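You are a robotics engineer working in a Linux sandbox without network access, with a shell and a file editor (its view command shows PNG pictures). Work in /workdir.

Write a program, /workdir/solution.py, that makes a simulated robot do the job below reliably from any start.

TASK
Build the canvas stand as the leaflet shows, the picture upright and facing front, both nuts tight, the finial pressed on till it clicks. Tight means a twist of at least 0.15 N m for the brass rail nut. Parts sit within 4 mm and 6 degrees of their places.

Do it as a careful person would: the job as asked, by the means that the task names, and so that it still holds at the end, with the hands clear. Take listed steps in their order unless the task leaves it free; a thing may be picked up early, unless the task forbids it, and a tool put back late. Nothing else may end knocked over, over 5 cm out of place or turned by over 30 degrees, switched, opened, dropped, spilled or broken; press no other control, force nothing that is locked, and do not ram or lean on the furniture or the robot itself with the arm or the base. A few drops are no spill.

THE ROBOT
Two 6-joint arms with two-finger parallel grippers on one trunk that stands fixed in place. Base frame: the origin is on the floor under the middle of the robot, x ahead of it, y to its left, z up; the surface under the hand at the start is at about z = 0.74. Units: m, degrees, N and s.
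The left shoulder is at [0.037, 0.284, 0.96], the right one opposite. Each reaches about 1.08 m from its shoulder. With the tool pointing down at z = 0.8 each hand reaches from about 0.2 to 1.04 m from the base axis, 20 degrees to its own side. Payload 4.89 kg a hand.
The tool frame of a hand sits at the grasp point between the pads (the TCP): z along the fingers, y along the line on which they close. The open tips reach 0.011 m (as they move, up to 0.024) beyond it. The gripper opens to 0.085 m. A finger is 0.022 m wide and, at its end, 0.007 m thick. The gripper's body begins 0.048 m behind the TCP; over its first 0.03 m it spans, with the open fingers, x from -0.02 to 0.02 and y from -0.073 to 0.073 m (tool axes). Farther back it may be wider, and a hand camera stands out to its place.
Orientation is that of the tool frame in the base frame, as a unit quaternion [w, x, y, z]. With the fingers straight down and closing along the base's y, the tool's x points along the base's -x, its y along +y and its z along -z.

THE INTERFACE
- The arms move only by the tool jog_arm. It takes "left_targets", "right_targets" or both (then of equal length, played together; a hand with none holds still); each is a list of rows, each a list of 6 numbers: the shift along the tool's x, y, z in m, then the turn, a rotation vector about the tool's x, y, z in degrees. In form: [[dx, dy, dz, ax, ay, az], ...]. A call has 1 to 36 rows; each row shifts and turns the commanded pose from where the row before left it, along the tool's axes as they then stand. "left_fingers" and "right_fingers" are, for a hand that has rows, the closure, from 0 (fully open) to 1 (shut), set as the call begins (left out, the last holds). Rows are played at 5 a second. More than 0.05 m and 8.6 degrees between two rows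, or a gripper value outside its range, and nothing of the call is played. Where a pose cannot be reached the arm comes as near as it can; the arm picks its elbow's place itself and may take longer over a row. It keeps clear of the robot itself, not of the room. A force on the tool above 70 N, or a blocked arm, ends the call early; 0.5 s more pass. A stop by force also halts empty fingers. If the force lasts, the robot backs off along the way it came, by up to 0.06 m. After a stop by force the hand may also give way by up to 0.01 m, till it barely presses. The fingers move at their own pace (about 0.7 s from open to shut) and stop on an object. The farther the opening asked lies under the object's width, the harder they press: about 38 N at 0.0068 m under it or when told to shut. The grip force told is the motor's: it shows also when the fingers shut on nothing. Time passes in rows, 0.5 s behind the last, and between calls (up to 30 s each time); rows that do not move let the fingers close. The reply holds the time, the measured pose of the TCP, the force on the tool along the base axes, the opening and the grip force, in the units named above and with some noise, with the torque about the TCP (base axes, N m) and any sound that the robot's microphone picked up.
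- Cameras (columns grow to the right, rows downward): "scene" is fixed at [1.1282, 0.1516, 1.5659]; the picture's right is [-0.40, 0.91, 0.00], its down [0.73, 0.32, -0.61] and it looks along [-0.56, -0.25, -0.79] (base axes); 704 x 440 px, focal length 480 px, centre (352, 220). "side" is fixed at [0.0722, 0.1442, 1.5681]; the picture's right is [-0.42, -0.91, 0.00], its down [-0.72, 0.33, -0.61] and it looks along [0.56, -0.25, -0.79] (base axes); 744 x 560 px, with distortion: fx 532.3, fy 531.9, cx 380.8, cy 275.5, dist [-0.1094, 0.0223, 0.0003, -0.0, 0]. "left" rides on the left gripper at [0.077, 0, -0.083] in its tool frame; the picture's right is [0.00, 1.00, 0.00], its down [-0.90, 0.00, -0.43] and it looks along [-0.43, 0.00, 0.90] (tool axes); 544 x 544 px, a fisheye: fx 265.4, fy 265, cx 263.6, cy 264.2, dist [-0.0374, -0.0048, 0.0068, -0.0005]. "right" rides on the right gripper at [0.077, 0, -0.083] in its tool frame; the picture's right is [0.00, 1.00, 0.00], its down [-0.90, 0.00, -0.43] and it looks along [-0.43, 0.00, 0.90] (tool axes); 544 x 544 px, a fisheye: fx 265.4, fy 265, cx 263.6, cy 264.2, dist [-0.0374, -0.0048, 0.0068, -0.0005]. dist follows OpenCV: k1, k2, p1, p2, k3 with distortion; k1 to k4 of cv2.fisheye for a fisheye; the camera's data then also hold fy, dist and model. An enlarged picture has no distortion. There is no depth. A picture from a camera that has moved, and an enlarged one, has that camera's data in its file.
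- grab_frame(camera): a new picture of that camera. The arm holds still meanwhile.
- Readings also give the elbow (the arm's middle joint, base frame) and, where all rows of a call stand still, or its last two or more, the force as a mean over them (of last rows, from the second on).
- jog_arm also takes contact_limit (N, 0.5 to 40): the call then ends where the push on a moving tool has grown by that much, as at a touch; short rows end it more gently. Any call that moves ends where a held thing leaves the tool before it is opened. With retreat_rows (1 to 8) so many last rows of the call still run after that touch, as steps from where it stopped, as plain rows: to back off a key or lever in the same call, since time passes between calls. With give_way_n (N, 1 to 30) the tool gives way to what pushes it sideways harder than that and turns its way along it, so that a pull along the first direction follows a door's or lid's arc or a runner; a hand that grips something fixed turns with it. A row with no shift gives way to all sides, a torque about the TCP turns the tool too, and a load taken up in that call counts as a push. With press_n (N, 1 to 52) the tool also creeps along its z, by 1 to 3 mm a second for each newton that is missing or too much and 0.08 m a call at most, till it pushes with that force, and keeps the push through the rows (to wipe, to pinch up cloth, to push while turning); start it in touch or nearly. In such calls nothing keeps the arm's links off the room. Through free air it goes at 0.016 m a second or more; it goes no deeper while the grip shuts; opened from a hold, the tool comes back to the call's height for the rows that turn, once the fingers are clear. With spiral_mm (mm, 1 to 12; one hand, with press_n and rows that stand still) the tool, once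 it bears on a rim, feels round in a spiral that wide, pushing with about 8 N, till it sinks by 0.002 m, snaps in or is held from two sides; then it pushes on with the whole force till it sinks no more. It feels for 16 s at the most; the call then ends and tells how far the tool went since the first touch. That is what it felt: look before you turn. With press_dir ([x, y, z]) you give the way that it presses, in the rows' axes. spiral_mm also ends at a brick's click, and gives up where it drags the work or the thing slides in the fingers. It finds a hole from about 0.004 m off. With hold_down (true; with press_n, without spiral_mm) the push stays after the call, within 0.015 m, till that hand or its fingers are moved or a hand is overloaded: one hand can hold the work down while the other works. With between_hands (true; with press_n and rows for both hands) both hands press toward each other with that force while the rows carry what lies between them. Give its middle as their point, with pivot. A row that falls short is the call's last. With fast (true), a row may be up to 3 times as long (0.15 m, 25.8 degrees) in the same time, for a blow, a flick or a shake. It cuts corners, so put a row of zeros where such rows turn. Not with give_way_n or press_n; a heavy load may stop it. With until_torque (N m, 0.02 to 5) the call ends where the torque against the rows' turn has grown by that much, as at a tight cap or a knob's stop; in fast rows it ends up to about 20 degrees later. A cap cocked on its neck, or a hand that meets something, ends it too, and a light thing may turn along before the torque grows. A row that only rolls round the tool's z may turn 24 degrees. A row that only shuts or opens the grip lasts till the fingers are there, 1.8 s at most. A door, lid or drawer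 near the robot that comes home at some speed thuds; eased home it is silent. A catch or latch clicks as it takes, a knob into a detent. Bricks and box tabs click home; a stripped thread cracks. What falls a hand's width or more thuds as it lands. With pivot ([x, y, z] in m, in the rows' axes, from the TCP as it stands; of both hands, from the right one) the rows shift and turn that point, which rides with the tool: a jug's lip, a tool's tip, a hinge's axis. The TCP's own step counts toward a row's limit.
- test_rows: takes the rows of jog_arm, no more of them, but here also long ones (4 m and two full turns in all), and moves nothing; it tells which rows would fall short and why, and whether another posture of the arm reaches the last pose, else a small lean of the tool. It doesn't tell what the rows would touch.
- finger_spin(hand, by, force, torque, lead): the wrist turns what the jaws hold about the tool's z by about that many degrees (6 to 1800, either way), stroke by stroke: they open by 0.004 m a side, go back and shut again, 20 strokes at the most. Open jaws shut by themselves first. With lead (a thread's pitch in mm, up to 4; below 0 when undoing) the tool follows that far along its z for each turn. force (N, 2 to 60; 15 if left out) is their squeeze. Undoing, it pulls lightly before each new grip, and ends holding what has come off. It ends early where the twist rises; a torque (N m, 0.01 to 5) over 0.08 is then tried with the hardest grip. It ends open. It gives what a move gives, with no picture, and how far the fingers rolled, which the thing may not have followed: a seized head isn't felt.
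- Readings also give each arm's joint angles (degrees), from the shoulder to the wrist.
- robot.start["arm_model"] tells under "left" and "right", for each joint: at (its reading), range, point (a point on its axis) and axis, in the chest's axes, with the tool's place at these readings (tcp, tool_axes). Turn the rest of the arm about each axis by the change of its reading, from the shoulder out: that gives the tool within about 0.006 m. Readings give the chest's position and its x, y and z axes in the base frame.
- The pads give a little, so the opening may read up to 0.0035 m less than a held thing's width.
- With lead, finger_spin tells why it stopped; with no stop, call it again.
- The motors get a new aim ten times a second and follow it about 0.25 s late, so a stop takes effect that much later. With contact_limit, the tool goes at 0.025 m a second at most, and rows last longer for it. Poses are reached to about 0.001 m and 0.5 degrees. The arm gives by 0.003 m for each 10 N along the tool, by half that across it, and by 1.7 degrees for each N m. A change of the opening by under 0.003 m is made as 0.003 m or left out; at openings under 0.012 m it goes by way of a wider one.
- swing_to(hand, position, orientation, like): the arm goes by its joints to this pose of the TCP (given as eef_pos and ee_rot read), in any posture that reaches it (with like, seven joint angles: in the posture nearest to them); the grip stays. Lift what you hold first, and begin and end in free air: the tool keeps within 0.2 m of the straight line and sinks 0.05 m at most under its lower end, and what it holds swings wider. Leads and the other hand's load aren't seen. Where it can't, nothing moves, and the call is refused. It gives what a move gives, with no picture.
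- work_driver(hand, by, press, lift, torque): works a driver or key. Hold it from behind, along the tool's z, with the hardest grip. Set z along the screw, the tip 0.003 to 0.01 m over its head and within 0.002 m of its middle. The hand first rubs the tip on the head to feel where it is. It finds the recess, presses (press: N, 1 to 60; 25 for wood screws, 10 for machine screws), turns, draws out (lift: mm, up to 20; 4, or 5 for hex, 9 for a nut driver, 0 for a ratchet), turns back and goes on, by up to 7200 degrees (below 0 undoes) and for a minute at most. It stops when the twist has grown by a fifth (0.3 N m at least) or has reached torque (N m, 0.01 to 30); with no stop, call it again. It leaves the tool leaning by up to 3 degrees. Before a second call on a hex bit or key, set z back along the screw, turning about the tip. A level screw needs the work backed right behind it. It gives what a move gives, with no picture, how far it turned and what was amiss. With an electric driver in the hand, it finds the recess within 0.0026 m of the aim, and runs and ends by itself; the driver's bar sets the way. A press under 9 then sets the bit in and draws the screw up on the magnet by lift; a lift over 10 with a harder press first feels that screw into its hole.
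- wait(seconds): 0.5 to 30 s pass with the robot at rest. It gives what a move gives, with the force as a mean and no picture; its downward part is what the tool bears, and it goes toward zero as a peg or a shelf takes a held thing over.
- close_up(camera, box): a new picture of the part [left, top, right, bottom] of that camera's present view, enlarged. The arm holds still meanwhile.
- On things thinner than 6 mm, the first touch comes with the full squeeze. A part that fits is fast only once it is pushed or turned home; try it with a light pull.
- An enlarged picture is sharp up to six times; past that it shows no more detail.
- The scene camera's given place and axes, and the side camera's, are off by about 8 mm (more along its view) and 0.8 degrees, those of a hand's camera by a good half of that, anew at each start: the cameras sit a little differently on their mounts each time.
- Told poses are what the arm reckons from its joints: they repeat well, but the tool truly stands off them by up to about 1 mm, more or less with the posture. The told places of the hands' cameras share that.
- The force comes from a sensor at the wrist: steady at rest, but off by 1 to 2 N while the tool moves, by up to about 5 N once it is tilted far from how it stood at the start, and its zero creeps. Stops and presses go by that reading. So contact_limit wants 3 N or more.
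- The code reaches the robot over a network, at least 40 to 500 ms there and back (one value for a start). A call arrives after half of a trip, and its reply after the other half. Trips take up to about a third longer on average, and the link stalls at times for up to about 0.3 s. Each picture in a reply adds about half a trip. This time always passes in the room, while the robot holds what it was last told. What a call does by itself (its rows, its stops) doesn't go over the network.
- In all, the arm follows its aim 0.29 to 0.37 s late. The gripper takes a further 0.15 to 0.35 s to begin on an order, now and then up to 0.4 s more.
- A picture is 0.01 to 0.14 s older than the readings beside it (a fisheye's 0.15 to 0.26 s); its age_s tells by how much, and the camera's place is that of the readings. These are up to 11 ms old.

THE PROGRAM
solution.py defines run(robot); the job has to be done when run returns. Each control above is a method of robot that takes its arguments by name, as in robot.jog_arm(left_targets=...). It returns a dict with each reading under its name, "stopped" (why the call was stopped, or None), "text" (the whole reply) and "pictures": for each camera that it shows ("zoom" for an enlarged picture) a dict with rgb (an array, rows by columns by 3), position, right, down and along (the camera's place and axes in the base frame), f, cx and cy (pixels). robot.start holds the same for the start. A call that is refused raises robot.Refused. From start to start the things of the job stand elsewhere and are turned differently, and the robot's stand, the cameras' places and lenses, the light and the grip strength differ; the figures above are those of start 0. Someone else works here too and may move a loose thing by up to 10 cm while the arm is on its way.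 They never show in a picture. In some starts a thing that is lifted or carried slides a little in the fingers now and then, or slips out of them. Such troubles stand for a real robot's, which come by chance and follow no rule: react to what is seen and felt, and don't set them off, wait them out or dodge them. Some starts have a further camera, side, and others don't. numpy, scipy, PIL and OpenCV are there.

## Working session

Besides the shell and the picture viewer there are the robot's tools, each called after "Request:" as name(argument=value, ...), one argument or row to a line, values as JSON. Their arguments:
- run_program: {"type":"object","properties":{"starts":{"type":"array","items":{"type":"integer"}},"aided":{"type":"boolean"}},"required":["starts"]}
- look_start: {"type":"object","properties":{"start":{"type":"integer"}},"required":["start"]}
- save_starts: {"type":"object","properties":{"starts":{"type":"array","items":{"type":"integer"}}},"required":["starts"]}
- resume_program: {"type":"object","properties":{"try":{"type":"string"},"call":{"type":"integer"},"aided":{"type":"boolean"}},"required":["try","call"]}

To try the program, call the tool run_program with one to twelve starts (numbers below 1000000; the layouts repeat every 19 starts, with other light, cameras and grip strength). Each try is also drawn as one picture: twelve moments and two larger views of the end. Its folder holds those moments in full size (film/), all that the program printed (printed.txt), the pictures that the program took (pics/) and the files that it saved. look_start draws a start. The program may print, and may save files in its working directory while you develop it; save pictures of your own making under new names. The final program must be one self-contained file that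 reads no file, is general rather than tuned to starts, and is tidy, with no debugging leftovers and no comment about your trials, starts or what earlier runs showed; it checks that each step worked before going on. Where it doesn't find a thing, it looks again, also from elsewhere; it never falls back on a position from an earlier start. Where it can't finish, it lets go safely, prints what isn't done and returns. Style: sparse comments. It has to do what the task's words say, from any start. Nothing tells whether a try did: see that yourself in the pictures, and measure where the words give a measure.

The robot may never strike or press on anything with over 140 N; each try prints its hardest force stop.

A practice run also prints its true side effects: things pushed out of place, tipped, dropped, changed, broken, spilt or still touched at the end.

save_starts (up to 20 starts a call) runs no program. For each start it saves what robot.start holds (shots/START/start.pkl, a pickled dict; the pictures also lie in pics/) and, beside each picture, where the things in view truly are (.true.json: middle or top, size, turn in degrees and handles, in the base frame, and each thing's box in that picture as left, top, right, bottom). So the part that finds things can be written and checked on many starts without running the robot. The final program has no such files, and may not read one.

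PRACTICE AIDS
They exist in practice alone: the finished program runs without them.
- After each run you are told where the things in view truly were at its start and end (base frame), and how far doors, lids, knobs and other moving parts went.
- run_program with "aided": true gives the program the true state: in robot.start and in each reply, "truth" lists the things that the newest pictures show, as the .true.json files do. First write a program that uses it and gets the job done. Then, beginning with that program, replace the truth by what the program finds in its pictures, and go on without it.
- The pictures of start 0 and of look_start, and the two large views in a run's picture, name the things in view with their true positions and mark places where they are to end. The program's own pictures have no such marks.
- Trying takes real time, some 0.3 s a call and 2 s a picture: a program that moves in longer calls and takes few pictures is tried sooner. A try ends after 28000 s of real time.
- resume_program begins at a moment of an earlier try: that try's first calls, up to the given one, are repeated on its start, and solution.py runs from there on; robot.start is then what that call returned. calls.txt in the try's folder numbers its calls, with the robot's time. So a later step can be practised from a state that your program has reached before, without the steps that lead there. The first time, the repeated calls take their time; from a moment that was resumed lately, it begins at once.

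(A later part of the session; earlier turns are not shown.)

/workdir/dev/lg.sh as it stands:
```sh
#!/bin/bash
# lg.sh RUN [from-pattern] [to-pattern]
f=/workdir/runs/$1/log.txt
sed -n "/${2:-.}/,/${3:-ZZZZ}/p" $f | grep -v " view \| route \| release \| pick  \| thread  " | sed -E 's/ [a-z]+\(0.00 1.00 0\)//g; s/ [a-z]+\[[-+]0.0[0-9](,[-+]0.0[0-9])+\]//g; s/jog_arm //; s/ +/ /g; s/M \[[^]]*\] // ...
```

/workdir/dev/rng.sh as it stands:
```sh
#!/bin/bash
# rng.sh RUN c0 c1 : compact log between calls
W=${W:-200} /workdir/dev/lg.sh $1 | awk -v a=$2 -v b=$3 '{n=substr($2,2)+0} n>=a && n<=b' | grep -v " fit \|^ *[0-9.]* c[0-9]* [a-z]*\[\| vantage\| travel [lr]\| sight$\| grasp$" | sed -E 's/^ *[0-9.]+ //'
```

View /tmp/o.png

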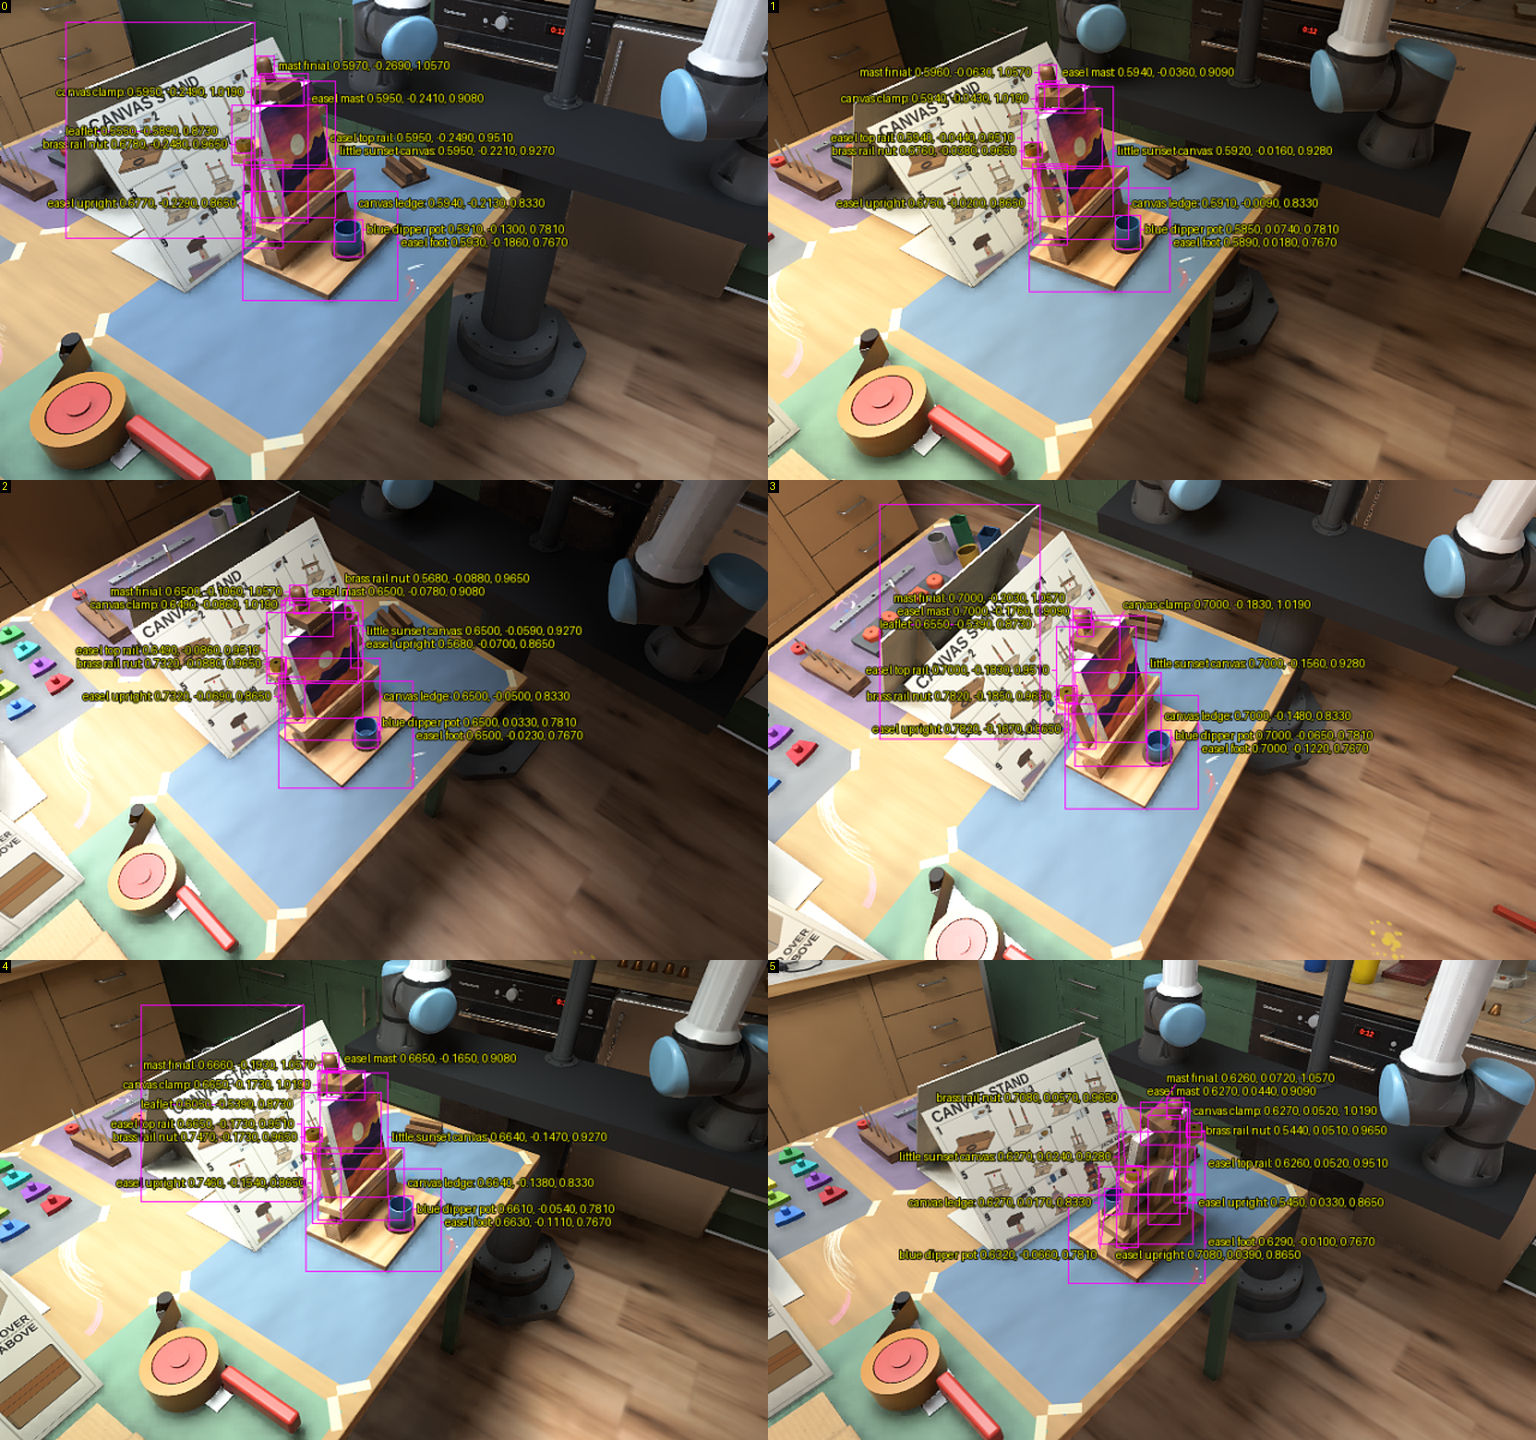

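```bash
cd /workdir; grep -n "c38[3-5] \|c36[0-9] \|c370 " runs/024_start144/log.txt | cut -c1-330 | tail -42; W=200 dev/rng.sh 024_start144 425 460 | grep -v refit | head -40
```

```text
907:1079.1 c360    jog_arm l 1 d [0 0 0] {'left_fingers': 0.6491228070175439} -> [532.1  -2.1 767.4] F [ 0.3 -2.3 -1.9] M [0.29, -0.2, 0.25] w 30.0/0 
908:1081.2 c361    jog_arm l 7 d [ -0.  -0. -70.]  -> [483.3 -11.3 816.1] F [ 0.4 -1.7 -2.7] M [0.28, -0.28, 0.18] w 30.0/0 
909:1081.2 c361 set_down  46.8s
910:1081.2 c361 plan mast left cost 0.8 w 22 at [  0.  -22.5 242.6] z [-0.5 -0.1 -0.9] cam [-0.9 -0.2  0.5] skew 0 stop False 0.2s
911:1082.3 c362    jog_arm l 1 d [0 0 0] {'left_fingers': 0.6491228070175439} -> [483.4 -11.3 816.2] F [ 0.5 -1.6 -2.7] M [0.27, -0.26, 0.16] w 30.0/0 
912:1082.3 c362 route left 2 legs 0.1s
913:1089.3 c363    jog_arm l 31 d [139.1 256.4  95.8]  -> [759.6  41.3 828.8] F [ 0.9  0.6 -1.9] M [-0.13, 0.22, 0.02] w 30.0/0 
914:1089.3 c363 travel left 0.1s
915:1089.3 c364 view 126 left f 371.5 eye [733.5  39.1 939.5] faint 3.2 cam-tcp [ 0.4 -0.9  0.1]
916:1089.3 c364 refit 162 views [126] mast(0.88 0.86 67) by [-1.2 -0.2  0.1  0.  -0.   0.1] 0.0s
917:1089.3 c364 sight  0.1s
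918:1092.2 c365    jog_arm l 10 d [ 0.7  1.3 41.6] {'contact_limit': 8} -> [738.1  37.1 793.1] F [ 1.2  0.4 -1.7] M [-0.07, 0.23, 0.02] w 30.0/0 
919:1092.2 c366 view 127 left f 302.2 eye [712.3  35.6 903.8] faint 3.1 cam-tcp [ 0.1 -0.3 -0. ]
920:1092.2 c366 refit 163 views [127] mast(0.52 0.03 33) by [ 5.5 13.1  0.  -0.  -0.   0. ] 0.1s
921:1092.2 c366 sight  0.1s
922:1094.5 c367    jog_arm l 7 d [-6.9 12.6 23.9] {'contact_limit': 5} -> [730.4  48.  769.9] F [ 0.5  1.1 -1.4] M [-0.15, 0.14, 0.09] w 30.0/0 
923:1096.4 c368    jog_arm l 1 d [0 0 0] {'left_fingers': 0.8245614035087719} -> [730.2  47.9 769.7] F [ 0.4  1.2 -1.5] M [-0.16, 0.15, 0.08] w 22.0/25 
924:1096.4 c368 grasp  0.3s
925:1098.1 c369    jog_arm l 5 d [ 27.6   0.3 -47.6]  -> [730.   48.1 824.3] F [ 1.4  0.3 -2.8] M [-0.05, 0.27, -0.02] w 22.0/25 
926:1098.1 c369 route left 2 legs 0.3s
927:1103.6 c370    jog_arm l 22 d [-103.1 -346.7 -232.6]  -> [ 666.4 -197.5 1222.7] F [-1.2  2.6 -6.2] M [-0.87, -0.21, 0.18] w 22.0/25 
928:1103.6 c370 travel left 0.3s
929:1103.6 c370 vantage right [-22.  -6. 133. 157.  38. -21.] 0.3s
930:1103.6 c370 route right 1 legs 0.0s
964:1121.8 c383    jog_arm l 36 d [91.1 -1.  56. ] {'contact_limit': 9} -> [ 665.4 -184.2 1134.7] F [ 0.2  2.  -4.1] M [-0.87, -0.14, 0.02] w 22.0/25 stopped in row 25 (left hand): TOUCH
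965:1121.8 c384 view 134 left f 254.1 eye [ 665.   -70.8 1133.4] faint 2.8 cam-tcp [-0.1 -0.1  0.1]
966:1121.8 c385 view 135 right f 1511.2 eye [ 483.  -327.  1057.4] faint 2.7 cam-tcp [ 0.1 -0.1 -0. ]
967:1121.8 c385 fit 173 views [134, 135] mast(0.66 1.00 45) 0.0s
968:1121.8 c385        mast[+0.37,-0.06,+0.03,+0.09,+0.89,-0.16] tool[-0.30,+0.61,+0.05,-0.03,-0.02,+0.01]
969:1121.8 c385 refit 174 views [134, 135] mast(0.66 0.34 45) by [ 0.8  0.  -0.4  0.  -0.2 -0. ] 0.1s
970:1121.8 c385 fit 175 views [134, 135] mast(0.67 1.00 46) foot(0.88 0.88 69) upright(0.72 1.00 21) upright(0.76 1.00 25) peg(0.00 0.00 0) peg(0.00 0.00 0) ledge(0.91 0.83 83) rail(0.86 0.83 85) nut(0.80 1.00 51) nut(0.81 1.00 52) 0.1s
971:1121.8 c385        mast[+0.55,-0.06,+0.19,+0.09,+0.87,-0.17] foot[-0.60,-1.10,-0.21,-0.23,-0.06,+0.49] upright[+0.03,+0.03,-0.00,-0.16,+0.10,-0.19] upright[+0.00,-0.01,-0.00,+0.08,-0.02,-0.15] peg[+0.00,+0.00,-0.00,+0.00,-0.00,+0.00] peg[+0.00,+0.00,+0.00,+0.00,-0.00,-0.00] ledge[-0.94,-0.10,-0.93,+0.43,+0.32,-0.66] rail[-0.
972:1121.8 c385 measure True seat->part [ -0.2   -2.13 129.19  -1.21   0.06   0.01] slid [-2.   0.1 -0.7  0.   1.   0.1] foot [ 664.2 -110.7   -0.2] 0.4s
c425 l 7 d [ -0. 0. -70.] -> [764.7 53.8 830.4] F [ 1.4 1.1 -2.3] w 30.0/0 
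c425 set_down
c425 unload
c426 l 12 d [ 193.9 -154.4 -263.5] -> [ 654.1 -114. 1131. ] F [ 0.9 0.1 -1.4] w 30.0/0 
c427 find_stand
c427 recover
c427 plan mast left cost 0.9 w 22 at [ 0. -22.3 241. ] z [-0.3 -0. -1. ] cam [-0.9 -0.2 0.3] skew 0 stop False
c428 l 1 d [0 0 0] {'left_fingers': 0.64} -> [ 654. -113.9 1131.2] F [ 1. 0.2 -1.5] w 30.0/0 
c429 l 11 d [-125.8 157.5 289.8] -> [747.3 52.4 836.8] F [ 0.7 0.5 -1.6] w 30.0/0 
c431 l 10 d [-6.7 -1.7 40.5] {'lim': 8} -> [742.7 49.7 796.4] F [ 0.9 -0.4 -0.5] w 30.0/0 
c433 l 8 d [-0.5 0.4 28.3] {'lim': 5} -> [736.4 48.6 768.7] F [ 1.4 0.5 -1.7] w 30.0/0 
c434 l 1 d [0 0 0] {'left_fingers': 0.82} -> [736.4 48.6 768.8] F [ 1.1 1.5 -1.5] w 22.0/25 
c435 l 5 d [ 14.6 -0.1 -53. ] -> [736.3 48.4 824.1] F [ 1.3 0. -2.4] w 22.0/25 
c436 l 22 d [-155.7 -353.5 -195.9] -> [ 665.5 -199.7 1219.5] F [-0.6 2. -6.7] w 22.0/25 
c437 l 1 d [-2.2 -0.1 -0.8] -> [ 665.6 -199.6 1222.4] F [-0.2 2. -7.4] w 22.0/25 
c439 measure True seat->part [ 0.46 6.43 220.41 2.57 -0.1 0.66] slid [-6.1 -0.2 4.3 0. 2.3 0.2] foot [ 664.9 -108.9 -0.4]
c440 l 3 d [6.9 0.2 6.6] {'lim': 9} -> [ 665.9 -203.2 1213.7] F [-0.9 2.4 -6.6] w 22.0/25 
c442 measure True seat->part [ -1.47 -3.29 211.63 -0.48 0.13 0.06] slid [-5.2 -0.1 5. 0. 1.6 0.2] foot [ 664.5 -109.2 -0.6]
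c442 approach
c443 l 4 d [ 8. -0.9 3.7] {'lim': 9} -> [ 665.1 -203.8 1205.5] F [ 0. 2. -6.9] w 22.0/25 
c445 measure True seat->part [ 0.37 -4.32 204.17 -1.04 -0.15 -0.05] slid [-4.4 -0.1 5.7 0.1 0.7 0.1] foot [ 664.2 -109.5 -0.6]
c446 l 2 d [ 3.3 -0.3 0.9] -> [ 665.2 -202.4 1201.7] F [-0.4 2.1 -6.2] w 22.0/24 
c447 l 8 d [ 7.3 -0.1 2.1] {'lim': 6} -> [ 664.9 -201.8 1194.3] F [-0.7 2.6 -6.9] w 22.0/25 
c448 l 36 d [103.3 -0.5 28.9] {'lim': 9} -> [ 664.9 -190.4 1139.1] F [-0.8 2.1 -5.8] w 22.0/25 row 22 TOUCH
c450 measure True seat->part [ -0.83 3.36 137.59 0.6 -0.04 -0.54] slid [-3.5 -0.1 5. 0.1 1.2 0.1] foot [ 664.3 -110. -0.7]
c451 l 1 d [-6.7 0. -1.9] -> [ 664.6 -192.2 1144.9] F [-0.8 2.6 -7.9] w 22.0/25 
c452 l 23 d [61.2 -1. 16.2] {'lim': 9} -> [ 664.6 -190.5 1139.1] F [-1. 1.9 -6.4] w 22.0/25 row 6 TOUCH
c454 measure True seat->part [ -0.5 3.5 137.89 0.8 -0.1 -0.64] slid [-3.1 -0.1 5.4 0.1 1.4 0.1] foot [ 664.3 -110.1 -0.6]
c455 l 1 d [-6.7 0. -1.9] -> [ 665.4 -191.1 1144.9] F [-0.6 1.8 -7.5] w 22.0/24 
c456 l 23 d [60.7 -1.6 18.5] {'lim': 9} -> [ 663.4 -179.2 1082.8] F [-0.1 2.9 -5.6] w 22.0/25 
c458 measure True seat->part [-1.53 1.44 82.54 0.68 1.01 0.26] slid [-1.2 0.2 6. 0.2 2.1 -0.1] foot [ 662.7 -111.1 -0.9]
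c459 l 3 d [3.5 2.8 3.2] -> [ 665.6 -180.3 1078.5] F [-1.3 3.5 -6.9] w 22.0/24 
c460 l 9 d [7.8 0. 2.4] {'lim': 6} -> [ 665.9 -178.9 1070.1] F [-1.2 3.8 -6.3] w 22.0/25 
```

```bash
cd /workdir && ls && wc -l src/*.py && cat dev/build.py && ls runs | tail -15
```

```text
dev
pics
runs
shots
solution.py
src
start0
   194 src/a_geometry.py
   352 src/b_parts.py
   233 src/c_arm.py
   318 src/d_vision.py
   281 src/e_cell.py
   244 src/f_plan.py
   478 src/g_job.py
  2100 total
import glob,sys,os
os.chdir('/workdir')
def core(): return '\n\n'.join(open(f).read().rstrip()+'\n' for f in sorted(glob.glob('src/*.py')))
def load():
    import types
    m=types.ModuleType('sol'); sys.modules['sol']=m
    for f in sorted(glob.glob('src/*.py')): exec(compile(open(f).read(),f,'exec'),m.__dict__)
    return m
if __name__=='__main__':
    s=core()
    for f in sys.argv[1:]: s+='\n\n'+(open(f).read() if os.path.exists(f) else f)+'\n'
    open('solution.py','w').write(s); print(len(s.splitlines()),'lines')
023_start123
023_start124
023_start125
023_start128
024_start133
024_start134
024_start136
024_start137
024_start139
024_start140
024_start143
024_start144
024_start147
024_start149
024_start150
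```

```bash
cd /workdir && cat src/a_geometry.py src/b_parts.py
```

```text
"""Builds the canvas stand. Lengths are in mm, angles in degrees, poses are 4 x 4 matrices."""
import itertools
from collections import namedtuple
from contextlib import contextmanager, suppress
from functools import lru_cache

import cv2
import numpy as np
from scipy.linalg import eigh
from scipy.sparse.csgraph import shortest_path
from scipy.spatial.transform import Rotation

inv, norm = np.linalg.inv, np.linalg.norm
X, Y, Z = np.eye(3)
SAME = np.eye(4)


class Trouble(Exception):
    """A step did not work."""


class Slipped(Trouble):
    """The part is not in the fingers."""


class NoWay(Trouble):
    """An arm has no free way."""


class Missing(Trouble):
    """A part is not where it was."""


# Geometry

def unit(v):
    return v / norm(v, axis=-1, keepdims=True)


def moved(T, v):
    T = np.array(T)
    T[..., :3, 3] += v
    return T


def shift(x, y, z):
    return moved(SAME, (x, y, z))


def backed(T, distance):
    return T @ shift(0, 0, -distance)


def twist(v):
    """The pose for a shift and a rotation vector; also for rows of them."""
    v = np.asarray(v, float)
    T = np.tile(SAME, v.shape[:-1] + (1, 1))
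    T[..., :3, :3] = Rotation.from_rotvec(v[..., 3:], degrees=True).as_matrix()
    return moved(T, v[..., :3])


def turn(x, y, z):
    return twist((0, 0, 0, x, y, z))


def offset(A, B):
    """The shift and the rotation vector from A to B, in A's axes."""
    D = inv(A) @ B
    return np.r_[D[:3, 3], Rotation.from_matrix(D[:3, :3]).as_rotvec(degrees=True)]


def frame(origin, z, y):
    z = unit(np.asarray(z, float))
    x = unit(np.cross(y, z))
    return np.r_[np.c_[x, np.cross(z, x), z, origin], [[0, 0, 0, 1]]]


def carry(T, points):
    return np.asarray(points, float) @ T[:3, :3].T + T[:3, 3]


def about(axis, angles):
    c, s = np.cos(np.radians(angles)), np.sin(np.radians(angles))
    i, j = (axis + 1) % 3, (axis + 2) % 3
    R = np.tile(np.eye(3), (len(c), 1, 1))
    R[:, i, i], R[:, i, j], R[:, j, i], R[:, j, j] = c, -s, s, c
    return R


def heading(azimuth, elevation=0):
    a, e = np.radians([azimuth, elevation])
    return np.array([np.cos(a) * np.cos(e), np.sin(a) * np.cos(e), np.sin(e)])


class Solid(namedtuple('Solid', 'T half round')):
    """A box, or a cylinder along its z."""

    def at(self, T):
        return Solid(T @ self.T, self.half, self.round)

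    def corners(self):
        if self.round:
            return carry(self.T, [self.half * (heading(a) + s * Z) for a in range(0, 360, 45) for s in (-1, 1)])
        return carry(self.T, self.half * list(itertools.product((-1, 1), repeat=3)))

    def balls(self):
        r = self.half.min()
        axes = [np.linspace(r - h, h - r, 1 + int(np.ceil(2 * (h - r) / max(12, 1.3 * r)))) for h in self.half]
        inner = np.array(list(itertools.product(*axes)))
        if self.round:
            inner = inner[norm(inner[:, :2], axis=1) <= self.half[0] - r + 2]
        return np.r_[np.c_[carry(self.T, inner), np.full(len(inner), r)], np.pad(self.corners(), ((0, 0), (0, 1)))]

    def distance(self, points):
        d = np.abs((points - self.T[:3, 3]) @ self.T[:3, :3])
        if self.round:
            d = np.stack([np.hypot(d[..., 0], d[..., 1]), d[..., 2]], -1) - self.half[1:]
        else:
            d = d - self.half
        return norm(np.maximum(d, 0), axis=-1) + np.minimum(d.max(-1), 0)

    def entry(self, eye, points, grow=0):
        """At which share of its way to each point a ray from the eye meets the solid."""
        o, d, half = (eye - self.T[:3, 3]) @ self.T[:3, :3], (points - eye) @ self.T[:3, :3] + 1e-9, self.half + grow
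        ends = (-half - o) / d, (half - o) / d
        enter, leave = np.minimum(*ends).max(1), np.maximum(*ends).min(1)
        if self.round:
            a = (d[:, :2] ** 2).sum(1)
            mid = -(d[:, :2] @ o[:2]) / a
            span = np.sqrt(np.maximum(mid ** 2 - (o[:2] @ o[:2] - half[0] ** 2) / a, 0))
            enter, leave = np.maximum(enter, mid - span), np.minimum(leave, mid + span)
        return np.where((enter < leave) & (leave > 0), enter, np.inf)


def box(xs, ys, zs, T=SAME):
    ends = np.array([xs, ys, zs], float)
    return Solid(T @ shift(*ends.mean(1)), np.abs(ends[:, 1] - ends[:, 0]) / 2, False)


def rod(a, b, r):
    a, b = np.array([a, b], float)
    return Solid(frame((a + b) / 2, b - a, [0.31, 0.87, 0.38]), np.array([r, r, norm(b - a) / 2]), True)


def ball(centre, radius):
    return centre + radius * np.r_[np.eye(3), -np.eye(3)]


def patch(centre, half):
    return np.array([centre + half * heading(a) for a in range(0, 360, 45)])


def grid(area, pitch):
    xs, ys = (np.arange(-h, h + 0.1, pitch) for h in area.half[:2])
    return carry(area.T, np.stack(np.meshgrid(xs, ys, [0.0]), -1).reshape(-1, 3))


def some(rows, count):
    return rows[np.linspace(0, len(rows) - 1, min(len(rows), count)).astype(int)]


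def clearance(solids, points, radii, cap=30.0):
    """For each row of balls, the smallest gap to the solids."""
    gaps = np.full(points.shape[:2], cap)
    bounds = np.float32([sign * points[..., k] - radii - cap for sign in (1, -1) for k in range(3)])
    extremes = bounds.min(2), bounds.min(1)
    for solid in solids:
        span = np.abs(solid.T[:3, :3]) @ solid.half
        limits = np.float32(np.r_[span + solid.T[:3, 3], span - solid.T[:3, 3]])[:, None]
        rows, balls = (np.flatnonzero((e < limits).all(0)) for e in extremes)
        if len(rows) and len(balls):
            i, j = np.nonzero((bounds[:, rows][:, :, balls] < limits[..., None]).all(0))
            i, j = rows[i], balls[j]
            gaps[i, j] = np.minimum(gaps[i, j], solid.distance(points[i, j]) - radii[j])
    return gaps.min(1)


class Body:
    """A pose relative to a parent."""

    def __init__(self, T, parent=None):
        self.T, self.parent = T, parent

    def chain(self, tools):
        parent = tools.get(self.parent, self.parent)
        links = parent.chain(tools) if parent else []
        return links + [(self, links[-1][1] @ self.T if links else self.T)]

    @property
    def pose(self):
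        return self.chain({})[-1][1]

    def put(self, pose, parent):
        self.T, self.parent = inv(parent.pose) @ pose, parent
# The hand and the parts: the edges that a camera sees, their solids, how they can lie and how they can be gripped

BEAM = shift(0, 32.1, 51.7) @ turn(-10, 0, 0)
SPAN, MORTISE, PLATE, OPENING = 82.0, 30.0, 16.0, 8
CORNERED = 9  # the cost of a grip that is only for getting a part out of a corner
PEG_LEVEL, LEDGE_LEVEL, RAIL_LEVEL, CLAMP_LEVEL, MAST_LEVEL = 52.5, 60.0, 185.0, 256.0, 288.0
ALONG_X, ALONG_Y = frame((0, 0, 0), X, Z), frame((0, 0, 0), -Y, Z)
Grip = namedtuple('Grip', 'T width cost rank', defaults=[0])


def fingertip(width):
    return np.sqrt(57.5 ** 2 - (min(width, 86) / 2 - 5.5) ** 2) - 33


def gripper(width):
    """The hand's solids in the tool frame, the camera last."""
    w, tip, solids = width / 2, fingertip(width), []
    for s in (1, -1):
        solids += [box((-11, 11), (s * w, s * (w + 7)), (tip - 37.5, tip)),
                   box((-7.5, 7.5), (s * (w + 7), s * (w + 13.5)), (tip - 43, tip - 7))]
        root, heel, knee = (w + 7, tip - 43), (w + 26, tip - 49), (58, -65 - width / 4)
        for a, b, wide, thick in ((root, heel, 13.5, 7), (heel, knee, 13.5, 9), (knee, (30, -92), 13.5, 9),
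                                  (root, (13, -80), 19.5, 7)):
            a, b = np.array([(0, s * a[0], a[1]), (0, s * b[0], b[1])])
            solids.append(box((-wide, wide), (-thick, thick), (-3, norm(b - a) + 3), frame(a, b - a, np.cross(b - a, X))))
    return solids + [box((-21, 21), (-23, 23), (-88, -48)), box((-21, 21), (-44, 44), (-112, -71)),
                     rod(-205 * Z, -102 * Z, 40), box((-58, -25), (-19, 19), (-124, -82)),
                     box((28, 72), (-13, 13), (-130, -106)), box((65, 103), (-14, 14), (-117, -82))]


@lru_cache(64)
def gripper_balls(width):
    """Balls that fill the hand, with a reserve everywhere but at the fingers' ends."""
    return np.concatenate([s.balls() + [0, 0, 0, 3 * (s.T[2, 3] < -20)] for s in gripper(width)])


def rectangle(w, d, x=0, y=0):
    return [(x - w / 2, y - d / 2), (x + w / 2, y - d / 2), (x + w / 2, y + d / 2), (x - w / 2, y + d / 2)]


def circle(r, x=0, y=0, sides=16):
    return [(x, y) + heading(a)[:2] * r / np.cos(np.pi / sides) for a in np.arange(sides) * 360 / sides]


class Shape:
    def __init__(self, name, spins=1, warm=True):
        """spins is how often the part repeats about its z, 0 for a round one."""
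        self.name, self.spins, self.warm = name, spins, warm
        self.edges, self.solids, self.grips = [], [], []

    def line(self, a, b, n1, n2, T=SAME, smooth=False, count=None):
        a, b = np.array([a, b], float)
        count = count or int(np.clip(norm(b - a) / 2, 1, 24))
        axes = np.array([unit(b - a), n1, n2]) @ T[:3, :3].T
        for t in (np.arange(count) + 0.7) / (count + 0.4):
            self.edges.append(np.r_[carry(T, a + (b - a) * t), axes.ravel(), smooth])

    def rim(self, outline, z, up=1, T=SAME, hole=False):
        for a, b in zip(outline, outline[1:] + outline[:1]):
            side = up * Z if hole else unit(np.array([b[1] - a[1], a[0] - b[0], 0.0]))
            self.line([*a, z], [*b, z], up * Z, side, T)

    def hole(self, outline, z0, z1, T=SAME):
        self.rim(outline, z0, -1, T, True)
        self.rim(outline, z1, 1, T, True)

    def loft(self, sections, T=SAME):
        """A body through pairs of an outline and a height."""
        self.rim(*sections[0], -1, T)
        self.rim(*sections[-1], 1, T)
        rings = [np.c_[outline, np.full(len(outline), z)] for outline, z in sections]
        for lower, upper in zip(rings, rings[1:]):
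            sides = unit(np.cross(np.roll(lower, -1, 0) - lower, upper - lower))
            for edge in zip(lower, upper, sides, np.roll(sides, 1, 0)):
                self.line(*edge, T)

    def prism(self, outline, z0, z1, T=SAME):
        self.loft([(outline, z0), (outline, z1)], T)

    def lathe(self, profile):
        below = None
        for (r0, z0), (r1, z1) in zip(profile, profile[1:]):
            slope = np.degrees(np.arctan2(r0 - r1, z1 - z0))
            for a in range(0, 360, 15):
                start, count = heading(a) * r0 + z0 * Z, int(np.clip((z1 - z0) / 2, 1, 6))
                if r1:
                    self.line(start, heading(a) * r1 + z1 * Z, heading(a - 7.5, slope), heading(a + 7.5, slope), SAME, True, count)
                if below is not None:
                    self.line(start, heading(a + 15) * r0 + z0 * Z, heading(a + 7.5, below), heading(a + 7.5, slope), SAME, True, 1)
            below = slope

    def drum(self, r, z0, z1):
        self.lathe([(r, z0), (r, z1)])
        outline = circle(r, sides=16 if r < 10 else 24)
        self.rim(outline, z0, -1)
        self.rim(outline, z1, 1)
        self.solids.append(rod(z0 * Z, z1 * Z, r))

    def grip(self, point, across, down, width, tilts, cost=0.0):
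        """The fingers come along down, tilted about across, and reach as far as point."""
        for tilt, side in itertools.product(tilts, (1, -1)):
            T = frame(point, down, across) @ turn(0, tilt, 0)
            corner = -11 * np.clip(tilt / 30, -1, 1)
            rise = (11 - abs(corner)) * abs(np.sin(np.radians(tilt)))
            T = moved(T @ shift(-corner, 0, -fingertip(width)), -rise * np.asarray(down)) @ turn(0, 0, 90 - 90 * side)
            self.grips.append(Grip(T, width, cost(T) if callable(cost) else cost + abs(tilt) / 45))

    def flip(self, centre, across, width, up, then):
        """Adds grips for a part that lies with up upward: to lift it, and to lay it down again with then upward."""
        hand = gripper_balls(width + OPENING)
        for angle, side in itertools.product((-20, 0, 20, 35, 45, 55), (0, 180)):
            back = np.cos(np.radians(angle)) * up + np.sin(np.radians(angle)) * then
            T = frame(centre, across * (back @ across) - back, across) @ turn(0, 0, side) @ shift(0, 0, 8 - fingertip(width))
            floors = (up, then)[:1 + (angle > 30)]
            for floor in floors:
                tips = carry(T, np.c_[rectangle(22, width + 22), [fingertip(width)] * 4])
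                T = moved(T, max((self.corners @ floor).min() + 1.5 - (tips @ floor).min(), 0) * floor)
            if clearance(self.solids, carry(T, hand[None, :, :3]), hand[:, 3])[0] > 1:
                cost = 3 + min(abs(angle), abs(angle - 45)) / 30
                self.grips += [Grip(spin @ T, width, cost, self.rank(floors[-1])) for spin in self.turns]

    def nearest(self, up):
        return np.argmax([(self.turns[:, :3, :3] @ rest[2, :3] @ up).max() for rest in self.rests])

    def rank(self, up):
        """How many regrips it takes to turn the part the right way up."""
        return self.ranks[self.nearest(up)]

    def finish(self, *ranks):
        """Each rank lists directions that may point up when the part lies loose."""
        self.turns = np.array([turn(0, 0, a) for a in range(0, 360, 360 // (self.spins or 24))])
        self.edges = np.array(self.edges)
        inside = np.min([s.distance(self.edges[:, :3]) for s in self.solids], 0) < -1
        self.edges = np.random.default_rng(0).permutation(self.edges[~inside])
        self.balls = np.concatenate([s.balls() for s in self.solids])
        self.corners = np.concatenate([s.corners() for s in self.solids])
        self.middle = (self.corners.min(0) + self.corners.max(0)) / 2
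        self.radius = norm(self.corners - self.middle, axis=1).max()
        self.rests, self.ranks = [], [k for k, ups in enumerate(ranks) for _ in ups]
        for up in itertools.chain(*ranks):
            T = inv(frame(self.middle, up, Y if abs(up[1]) < 0.5 else Z))
            self.rests.append(shift(0, 0, -carry(T, self.corners)[:, 2].min()) @ T)
        return self


def foot_shape():
    s = Shape('foot')
    s.rim(rectangle(215.6, 179.4), 15.2)
    s.prism(rectangle(204, 33.5), -38, 0, BEAM)
    for x, w, d in ((-SPAN, 18.4, 14.4), (0, 22.5, 12.5), (SPAN, 18.4, 14.4)):
        s.rim(rectangle(w, d, x), 0, 1, BEAM, True)
    s.rim(circle(30.3, 0, -56.1, 32), 24)
    s.rim(circle(24.5, 0, -56.1, 32), 24, hole=True)
    s.solids = [box((-108, 108), (-90, 90), (0, PLATE)), box((-102, 102), (-16.75, 16.75), (-38, 0), BEAM)]
    s.solids += [box((24.5, 29.5), (-11, 11), (PLATE, 24), shift(0, -56.1, 0) @ turn(0, 0, a)) for a in range(0, 360, 45)]
    return s.finish([Z])


def bar_shape(name, w, d, taper, level, neck, pin, top, holds):
    s = Shape(name, 2)
    s.loft([(rectangle(2 * w - 4, 2 * d - 4), 0), (rectangle(2 * w, 2 * d), 2), (rectangle(2 * w, 2 * d), taper), (rectangle(*neck), level)])
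    s.lathe([(pin, level + 1), (pin, top - 2)])
    s.rim(circle(pin - 1, sides=8), top)
    s.solids = [box((-w, w), (-d, d), (2, taper)), box((2 - w, w - 2), (2 - d, d - 2), (0, 4)),
                box(*np.outer(neck, (-0.5, 0.5)), (taper - 2, level)), rod(level * Z, top * Z, pin)]
    for (across, down, width, depth), side, (k, z) in itertools.product(
            ((X, Y, 2 * w, d), (Y, X, 2 * d, w)), (1, -1), enumerate(holds)):
        # The camera should look toward the end that goes in.
        s.grip(z * Z + side * down * (depth - 2), across, side * down, width, (0, 15, -15, 30, -30, 45, -45),
               lambda T: 0.25 * k + 0.8 * (T[2, 0] > 0) + 1.5 * abs(T[2, 2] + 0.5))
    return s


def upright_shape():
    s = bar_shape('upright', 9, 7, 176, RAIL_LEVEL, (12, 8), 2.9, 210, (110, 135, 90, 160, 50))
    s.hole(circle(3.22, 0, PEG_LEVEL, 8), -7, 7, ALONG_Y)
    return s.finish([Y, X])


def mast_shape():
    return bar_shape('mast', 11, 6, 280, MAST_LEVEL, (17, 7), 3, 298, (222, 240, 260, 150, 100, 55)).finish([Y, X])


def peg_shape():
    s = Shape('peg', 0)
    s.drum(7.5, 0, 18)
    s.lathe([(3, 19), (3, 34.5)])
    s.rim(circle(1.8, sides=8), 37)
    s.solids.append(rod(18 * Z, 37 * Z, 3))
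    for a in range(0, 360, 15):
        side, across = heading(a), heading(a + 90)
        for tilt in (55, 47):
            s.grip(1.3 * Z + side * (6.2 - 22 * np.cos(np.radians(tilt))), across, -Z, 15, [-tilt])
        for tilt, cost in ((0, 0), (15, 0), (30, 0.6), (45, 0.3), (55, 0.3)):
            corner = 11 * min(tilt / 30, 1)
            s.grip(6.2 * side + (15.2 - (11 + corner) * np.cos(np.radians(tilt))) * Z, across, side, 15, [-tilt], cost)
    return s.finish([Z, X])


def ledge_shape():
    s = Shape('ledge')
    s.prism([(-41, 0), (16, 0), (16, 16), (-34.5, 16), (-34.5, 23), (-41, 23)], -104, 104, ALONG_X)
    for x, w, d in ((-SPAN, 19.2, 15.2), (0, 23.2, 13.2), (SPAN, 19.2, 15.2)):
        s.hole(rectangle(w, d, x), 0, 16)
    s.solids = [box((-104, 104), (-41, 16), (0, 16)), box((-104, 104), (-41, -34.5), (14, 23))]
    for x in (0, 20, -20):
        s.grip((x, -37.75, 16.6), Y, -Z, 6.5, [0], 0.5 + abs(x) / 30)
        s.grip((x, -12.5, 3), Y, -Z, 57, (0, 20, -20), abs(x) / 30)
    for x in (0, 50, -50, 88, -88):
        s.grip((x, -12.5, 3), Y, -Z, 57, (0, 20, -20, 40, -40, 55, -55), CORNERED)
        s.grip((x, -37.75, 16.6), Y, -Z, 6.5, (0, 30, -30), CORNERED + 3)
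    over = unit(np.array([0, -7, -50.5]))
    s.finish([Z], [X, -X], [over, Y, -Y])
    for end in (X, -X):
        s.flip((0, -12.5, 9), Y, 57, end, Z)
        s.flip((0, -12.5, 9), Y, 57, over, end)
        s.flip((0, 4, 8), Z, 16, Y, end)
        s.flip((0, -37, 11.5), Z, 23, -Y, end)
    return s


def rail_shape():
    s = Shape('rail', 2)
    s.prism(rectangle(200, 28), 0, 14)
    for outline in (circle(3.6, -SPAN, 0, 8), rectangle(23, 13.1), circle(3.6, SPAN, 0, 8)):
        s.hole(outline, 0, 14)
    s.solids = [box((-100, 100), (-14, 14), (0, 14))]
    for x in (0, 25, -25, 50, -50, 75, -75):
        s.grip((x, 0, 2), Y, -Z, 28, (0, 15, -15, 30, -30, 45, -45), abs(x) / 40)
    s.finish([Z], [X], [Y])
    s.flip(s.middle, Y, 28, X, Z)
    for end in (X, -X):
        s.flip(s.middle, Z, 14, Y, end)
    return s


def tumbler(s, width):
    """Finishes a round part that may also lie on its side or on its head."""
    s.finish([Z], [X], [-Z])
    s.flip(s.middle, Y, width, X, Z)
    s.flip(s.middle, Y, width, -Z, X)
    return s


def nut_shape():
    s = Shape('nut', 0)
    s.drum(13.25, 3.6, 15)
    s.lathe([(7, 0), (7, 3.6)])
    s.rim(circle(7), 0, -1)
    s.hole(circle(3.1, sides=12), 0, 15)
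    s.solids.append(rod(0 * Z, 4 * Z, 7))
    for a in range(0, 180, 15):
        s.grip(4 * Z, heading(a), -Z, 26.3, [0])
        s.grip(3 * Z, heading(a), -Z, 26.3, (20, -20, 40, -40))
    return tumbler(s, 26.3)


def canvas_shape():
    s = Shape('canvas')
    s.prism(rectangle(130, 16), 0, 180)
    s.edges = [e for e in s.edges if e[2] > 0 or abs(e[0]) > 42]
    s.solids = [box((-65, 65), (-8, 8), (0, 180))]
    for x in (36, -36, 46, -46):
        s.grip((x, 0, 157), Y, -Z, 16, (0, 20, -20, 40, -40), abs(x) / 40)
    s.finish([Z])
    s.rests[0] = shift(0, 0, 8) @ s.rests[0]
    return s


def block_shape():
    s = Shape('block')
    s.solids = [box((-40, 40), (-35, 35), (0, 8)), box((-40, 40), (9, 22), (8, 32)), box((-40, 40), (-22, -9), (8, 32))]
    s.rim(rectangle(80, 70), 8)
    return s.finish([Z])


def clamp_shape():
    s = Shape('clamp')
    s.prism([(-41, -7), (-35, -7), (-35, 0), (9, 0), (9, -7), (15, -7), (15, 18), (-41, 18)], -26, 26, ALONG_X)
    s.hole(rectangle(23.2, 13.2), 0, 18)
    s.solids = [box((-26, 26), (-41, 15), (0, 18)), box((-26, 26), (-41, -35), (-7, 2)), box((-26, 26), (9, 15), (-7, 2))]
    s.grip((0, -6, 3), X, -Z, 52, (0, 15, -15, 30, -30))
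    s.grip((0, -13, 0), Y, -Z, 56, (0, 15, -15, 30, -30), 0.3)
    s.finish([Z], [X, -X, Y, -Y], [-Z])
    for side, across, width in ((X, Y, 56), (-X, Y, 56), (Y, X, 52), (-Y, X, 52)):
        s.flip((0, -13, 9), across, width, side, Z)
        s.flip((0, -13, 9), across, width, -Z, side)
    return s


def pot_shape():
    s = Shape('pot', 0, False)
    s.drum(22.5, 0, 50)
    s.rim(circle(20.5, sides=24), 50, hole=True)
    for a in range(0, 180, 15):
        s.grip(25 * Z, heading(a), -Z, 45, (0, 20, -20, 40, -40))
        s.grip(38 * Z, heading(a), -Z, 45, (0, 10, -10), 0.5)
    return tumbler(s, 45)


def finial_shape():
    s = Shape('finial', 0)
    s.lathe([(12.1, 0), (12.1, 16.5), (9.5, 21.5), (5, 23.5), (0, 24)])
    s.rim(circle(12.1, sides=24), 0, -1)
    s.solids = [rod(0 * Z, 16.5 * Z, 12.1), rod(12 * Z, 22.5 * Z, 7.2)]
    for a in range(0, 180, 15):
        s.grip(3 * Z, heading(a), -Z, 24.2, (0, 20, -20, 40, -40))
    return tumbler(s, 24.2)


def leaflet_shape():
    s = Shape('leaflet', 1, False)
    board = shift(0, -96.5, 0) @ turn(60.5, 0, 0)
    s.rim(rectangle(420, 306, 0, 153), 0, 1, board)
    for x in (-101, 0, 101):
        s.line((x, 10, 0), (x, 274, 0), Z, Z, board, count=16)
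    for y in (98, 186, 274):
        s.line((-201, y, 0), (201, y, 0), Z, Z, board)
    s.solids = [box((-210, 210), (0, 306), (-40, 0), board), box((-210, 210), (30, 96.5), (0, 225))]
    s.finish([Z])
    s.rests[0] = SAME
    return s


SHAPES = {s.name: s for s in (foot_shape(), leaflet_shape(), canvas_shape(), block_shape(), ledge_shape(), mast_shape(),
                              rail_shape(), upright_shape(), clamp_shape(), pot_shape(), nut_shape(), finial_shape(),
                              peg_shape())}


class Thing(Body):
    def __init__(self, shape, T, parent):
        super().__init__(T, parent)
        self.shape, self.seat = shape, None
        self.settle()

    def settle(self):
        """Notes how the part lies: its upward direction, the height of its middle, and whether something props it up."""
        self.up, self.level = self.T[2, :3], carry(self.T, self.shape.middle)[2]
        self.perched = abs(self.level - carry(self.shape.rests[self.shape.nearest(self.up)], self.shape.middle)[2]) > 1.5

    def solids(self, pose=None):
        pose = self.pose if pose is None else pose
        return [s.at(pose) for s in self.shape.solids]

    def surface(self, point, way):
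        """Where the line from a point within leaves the part."""
        far = point + 500 * way
        return far - 500 * way * min(1, *(s.entry(far, point[None])[0] for s in self.solids()))

    @property
    def middle(self):
        return carry(self.pose, self.shape.middle)
```

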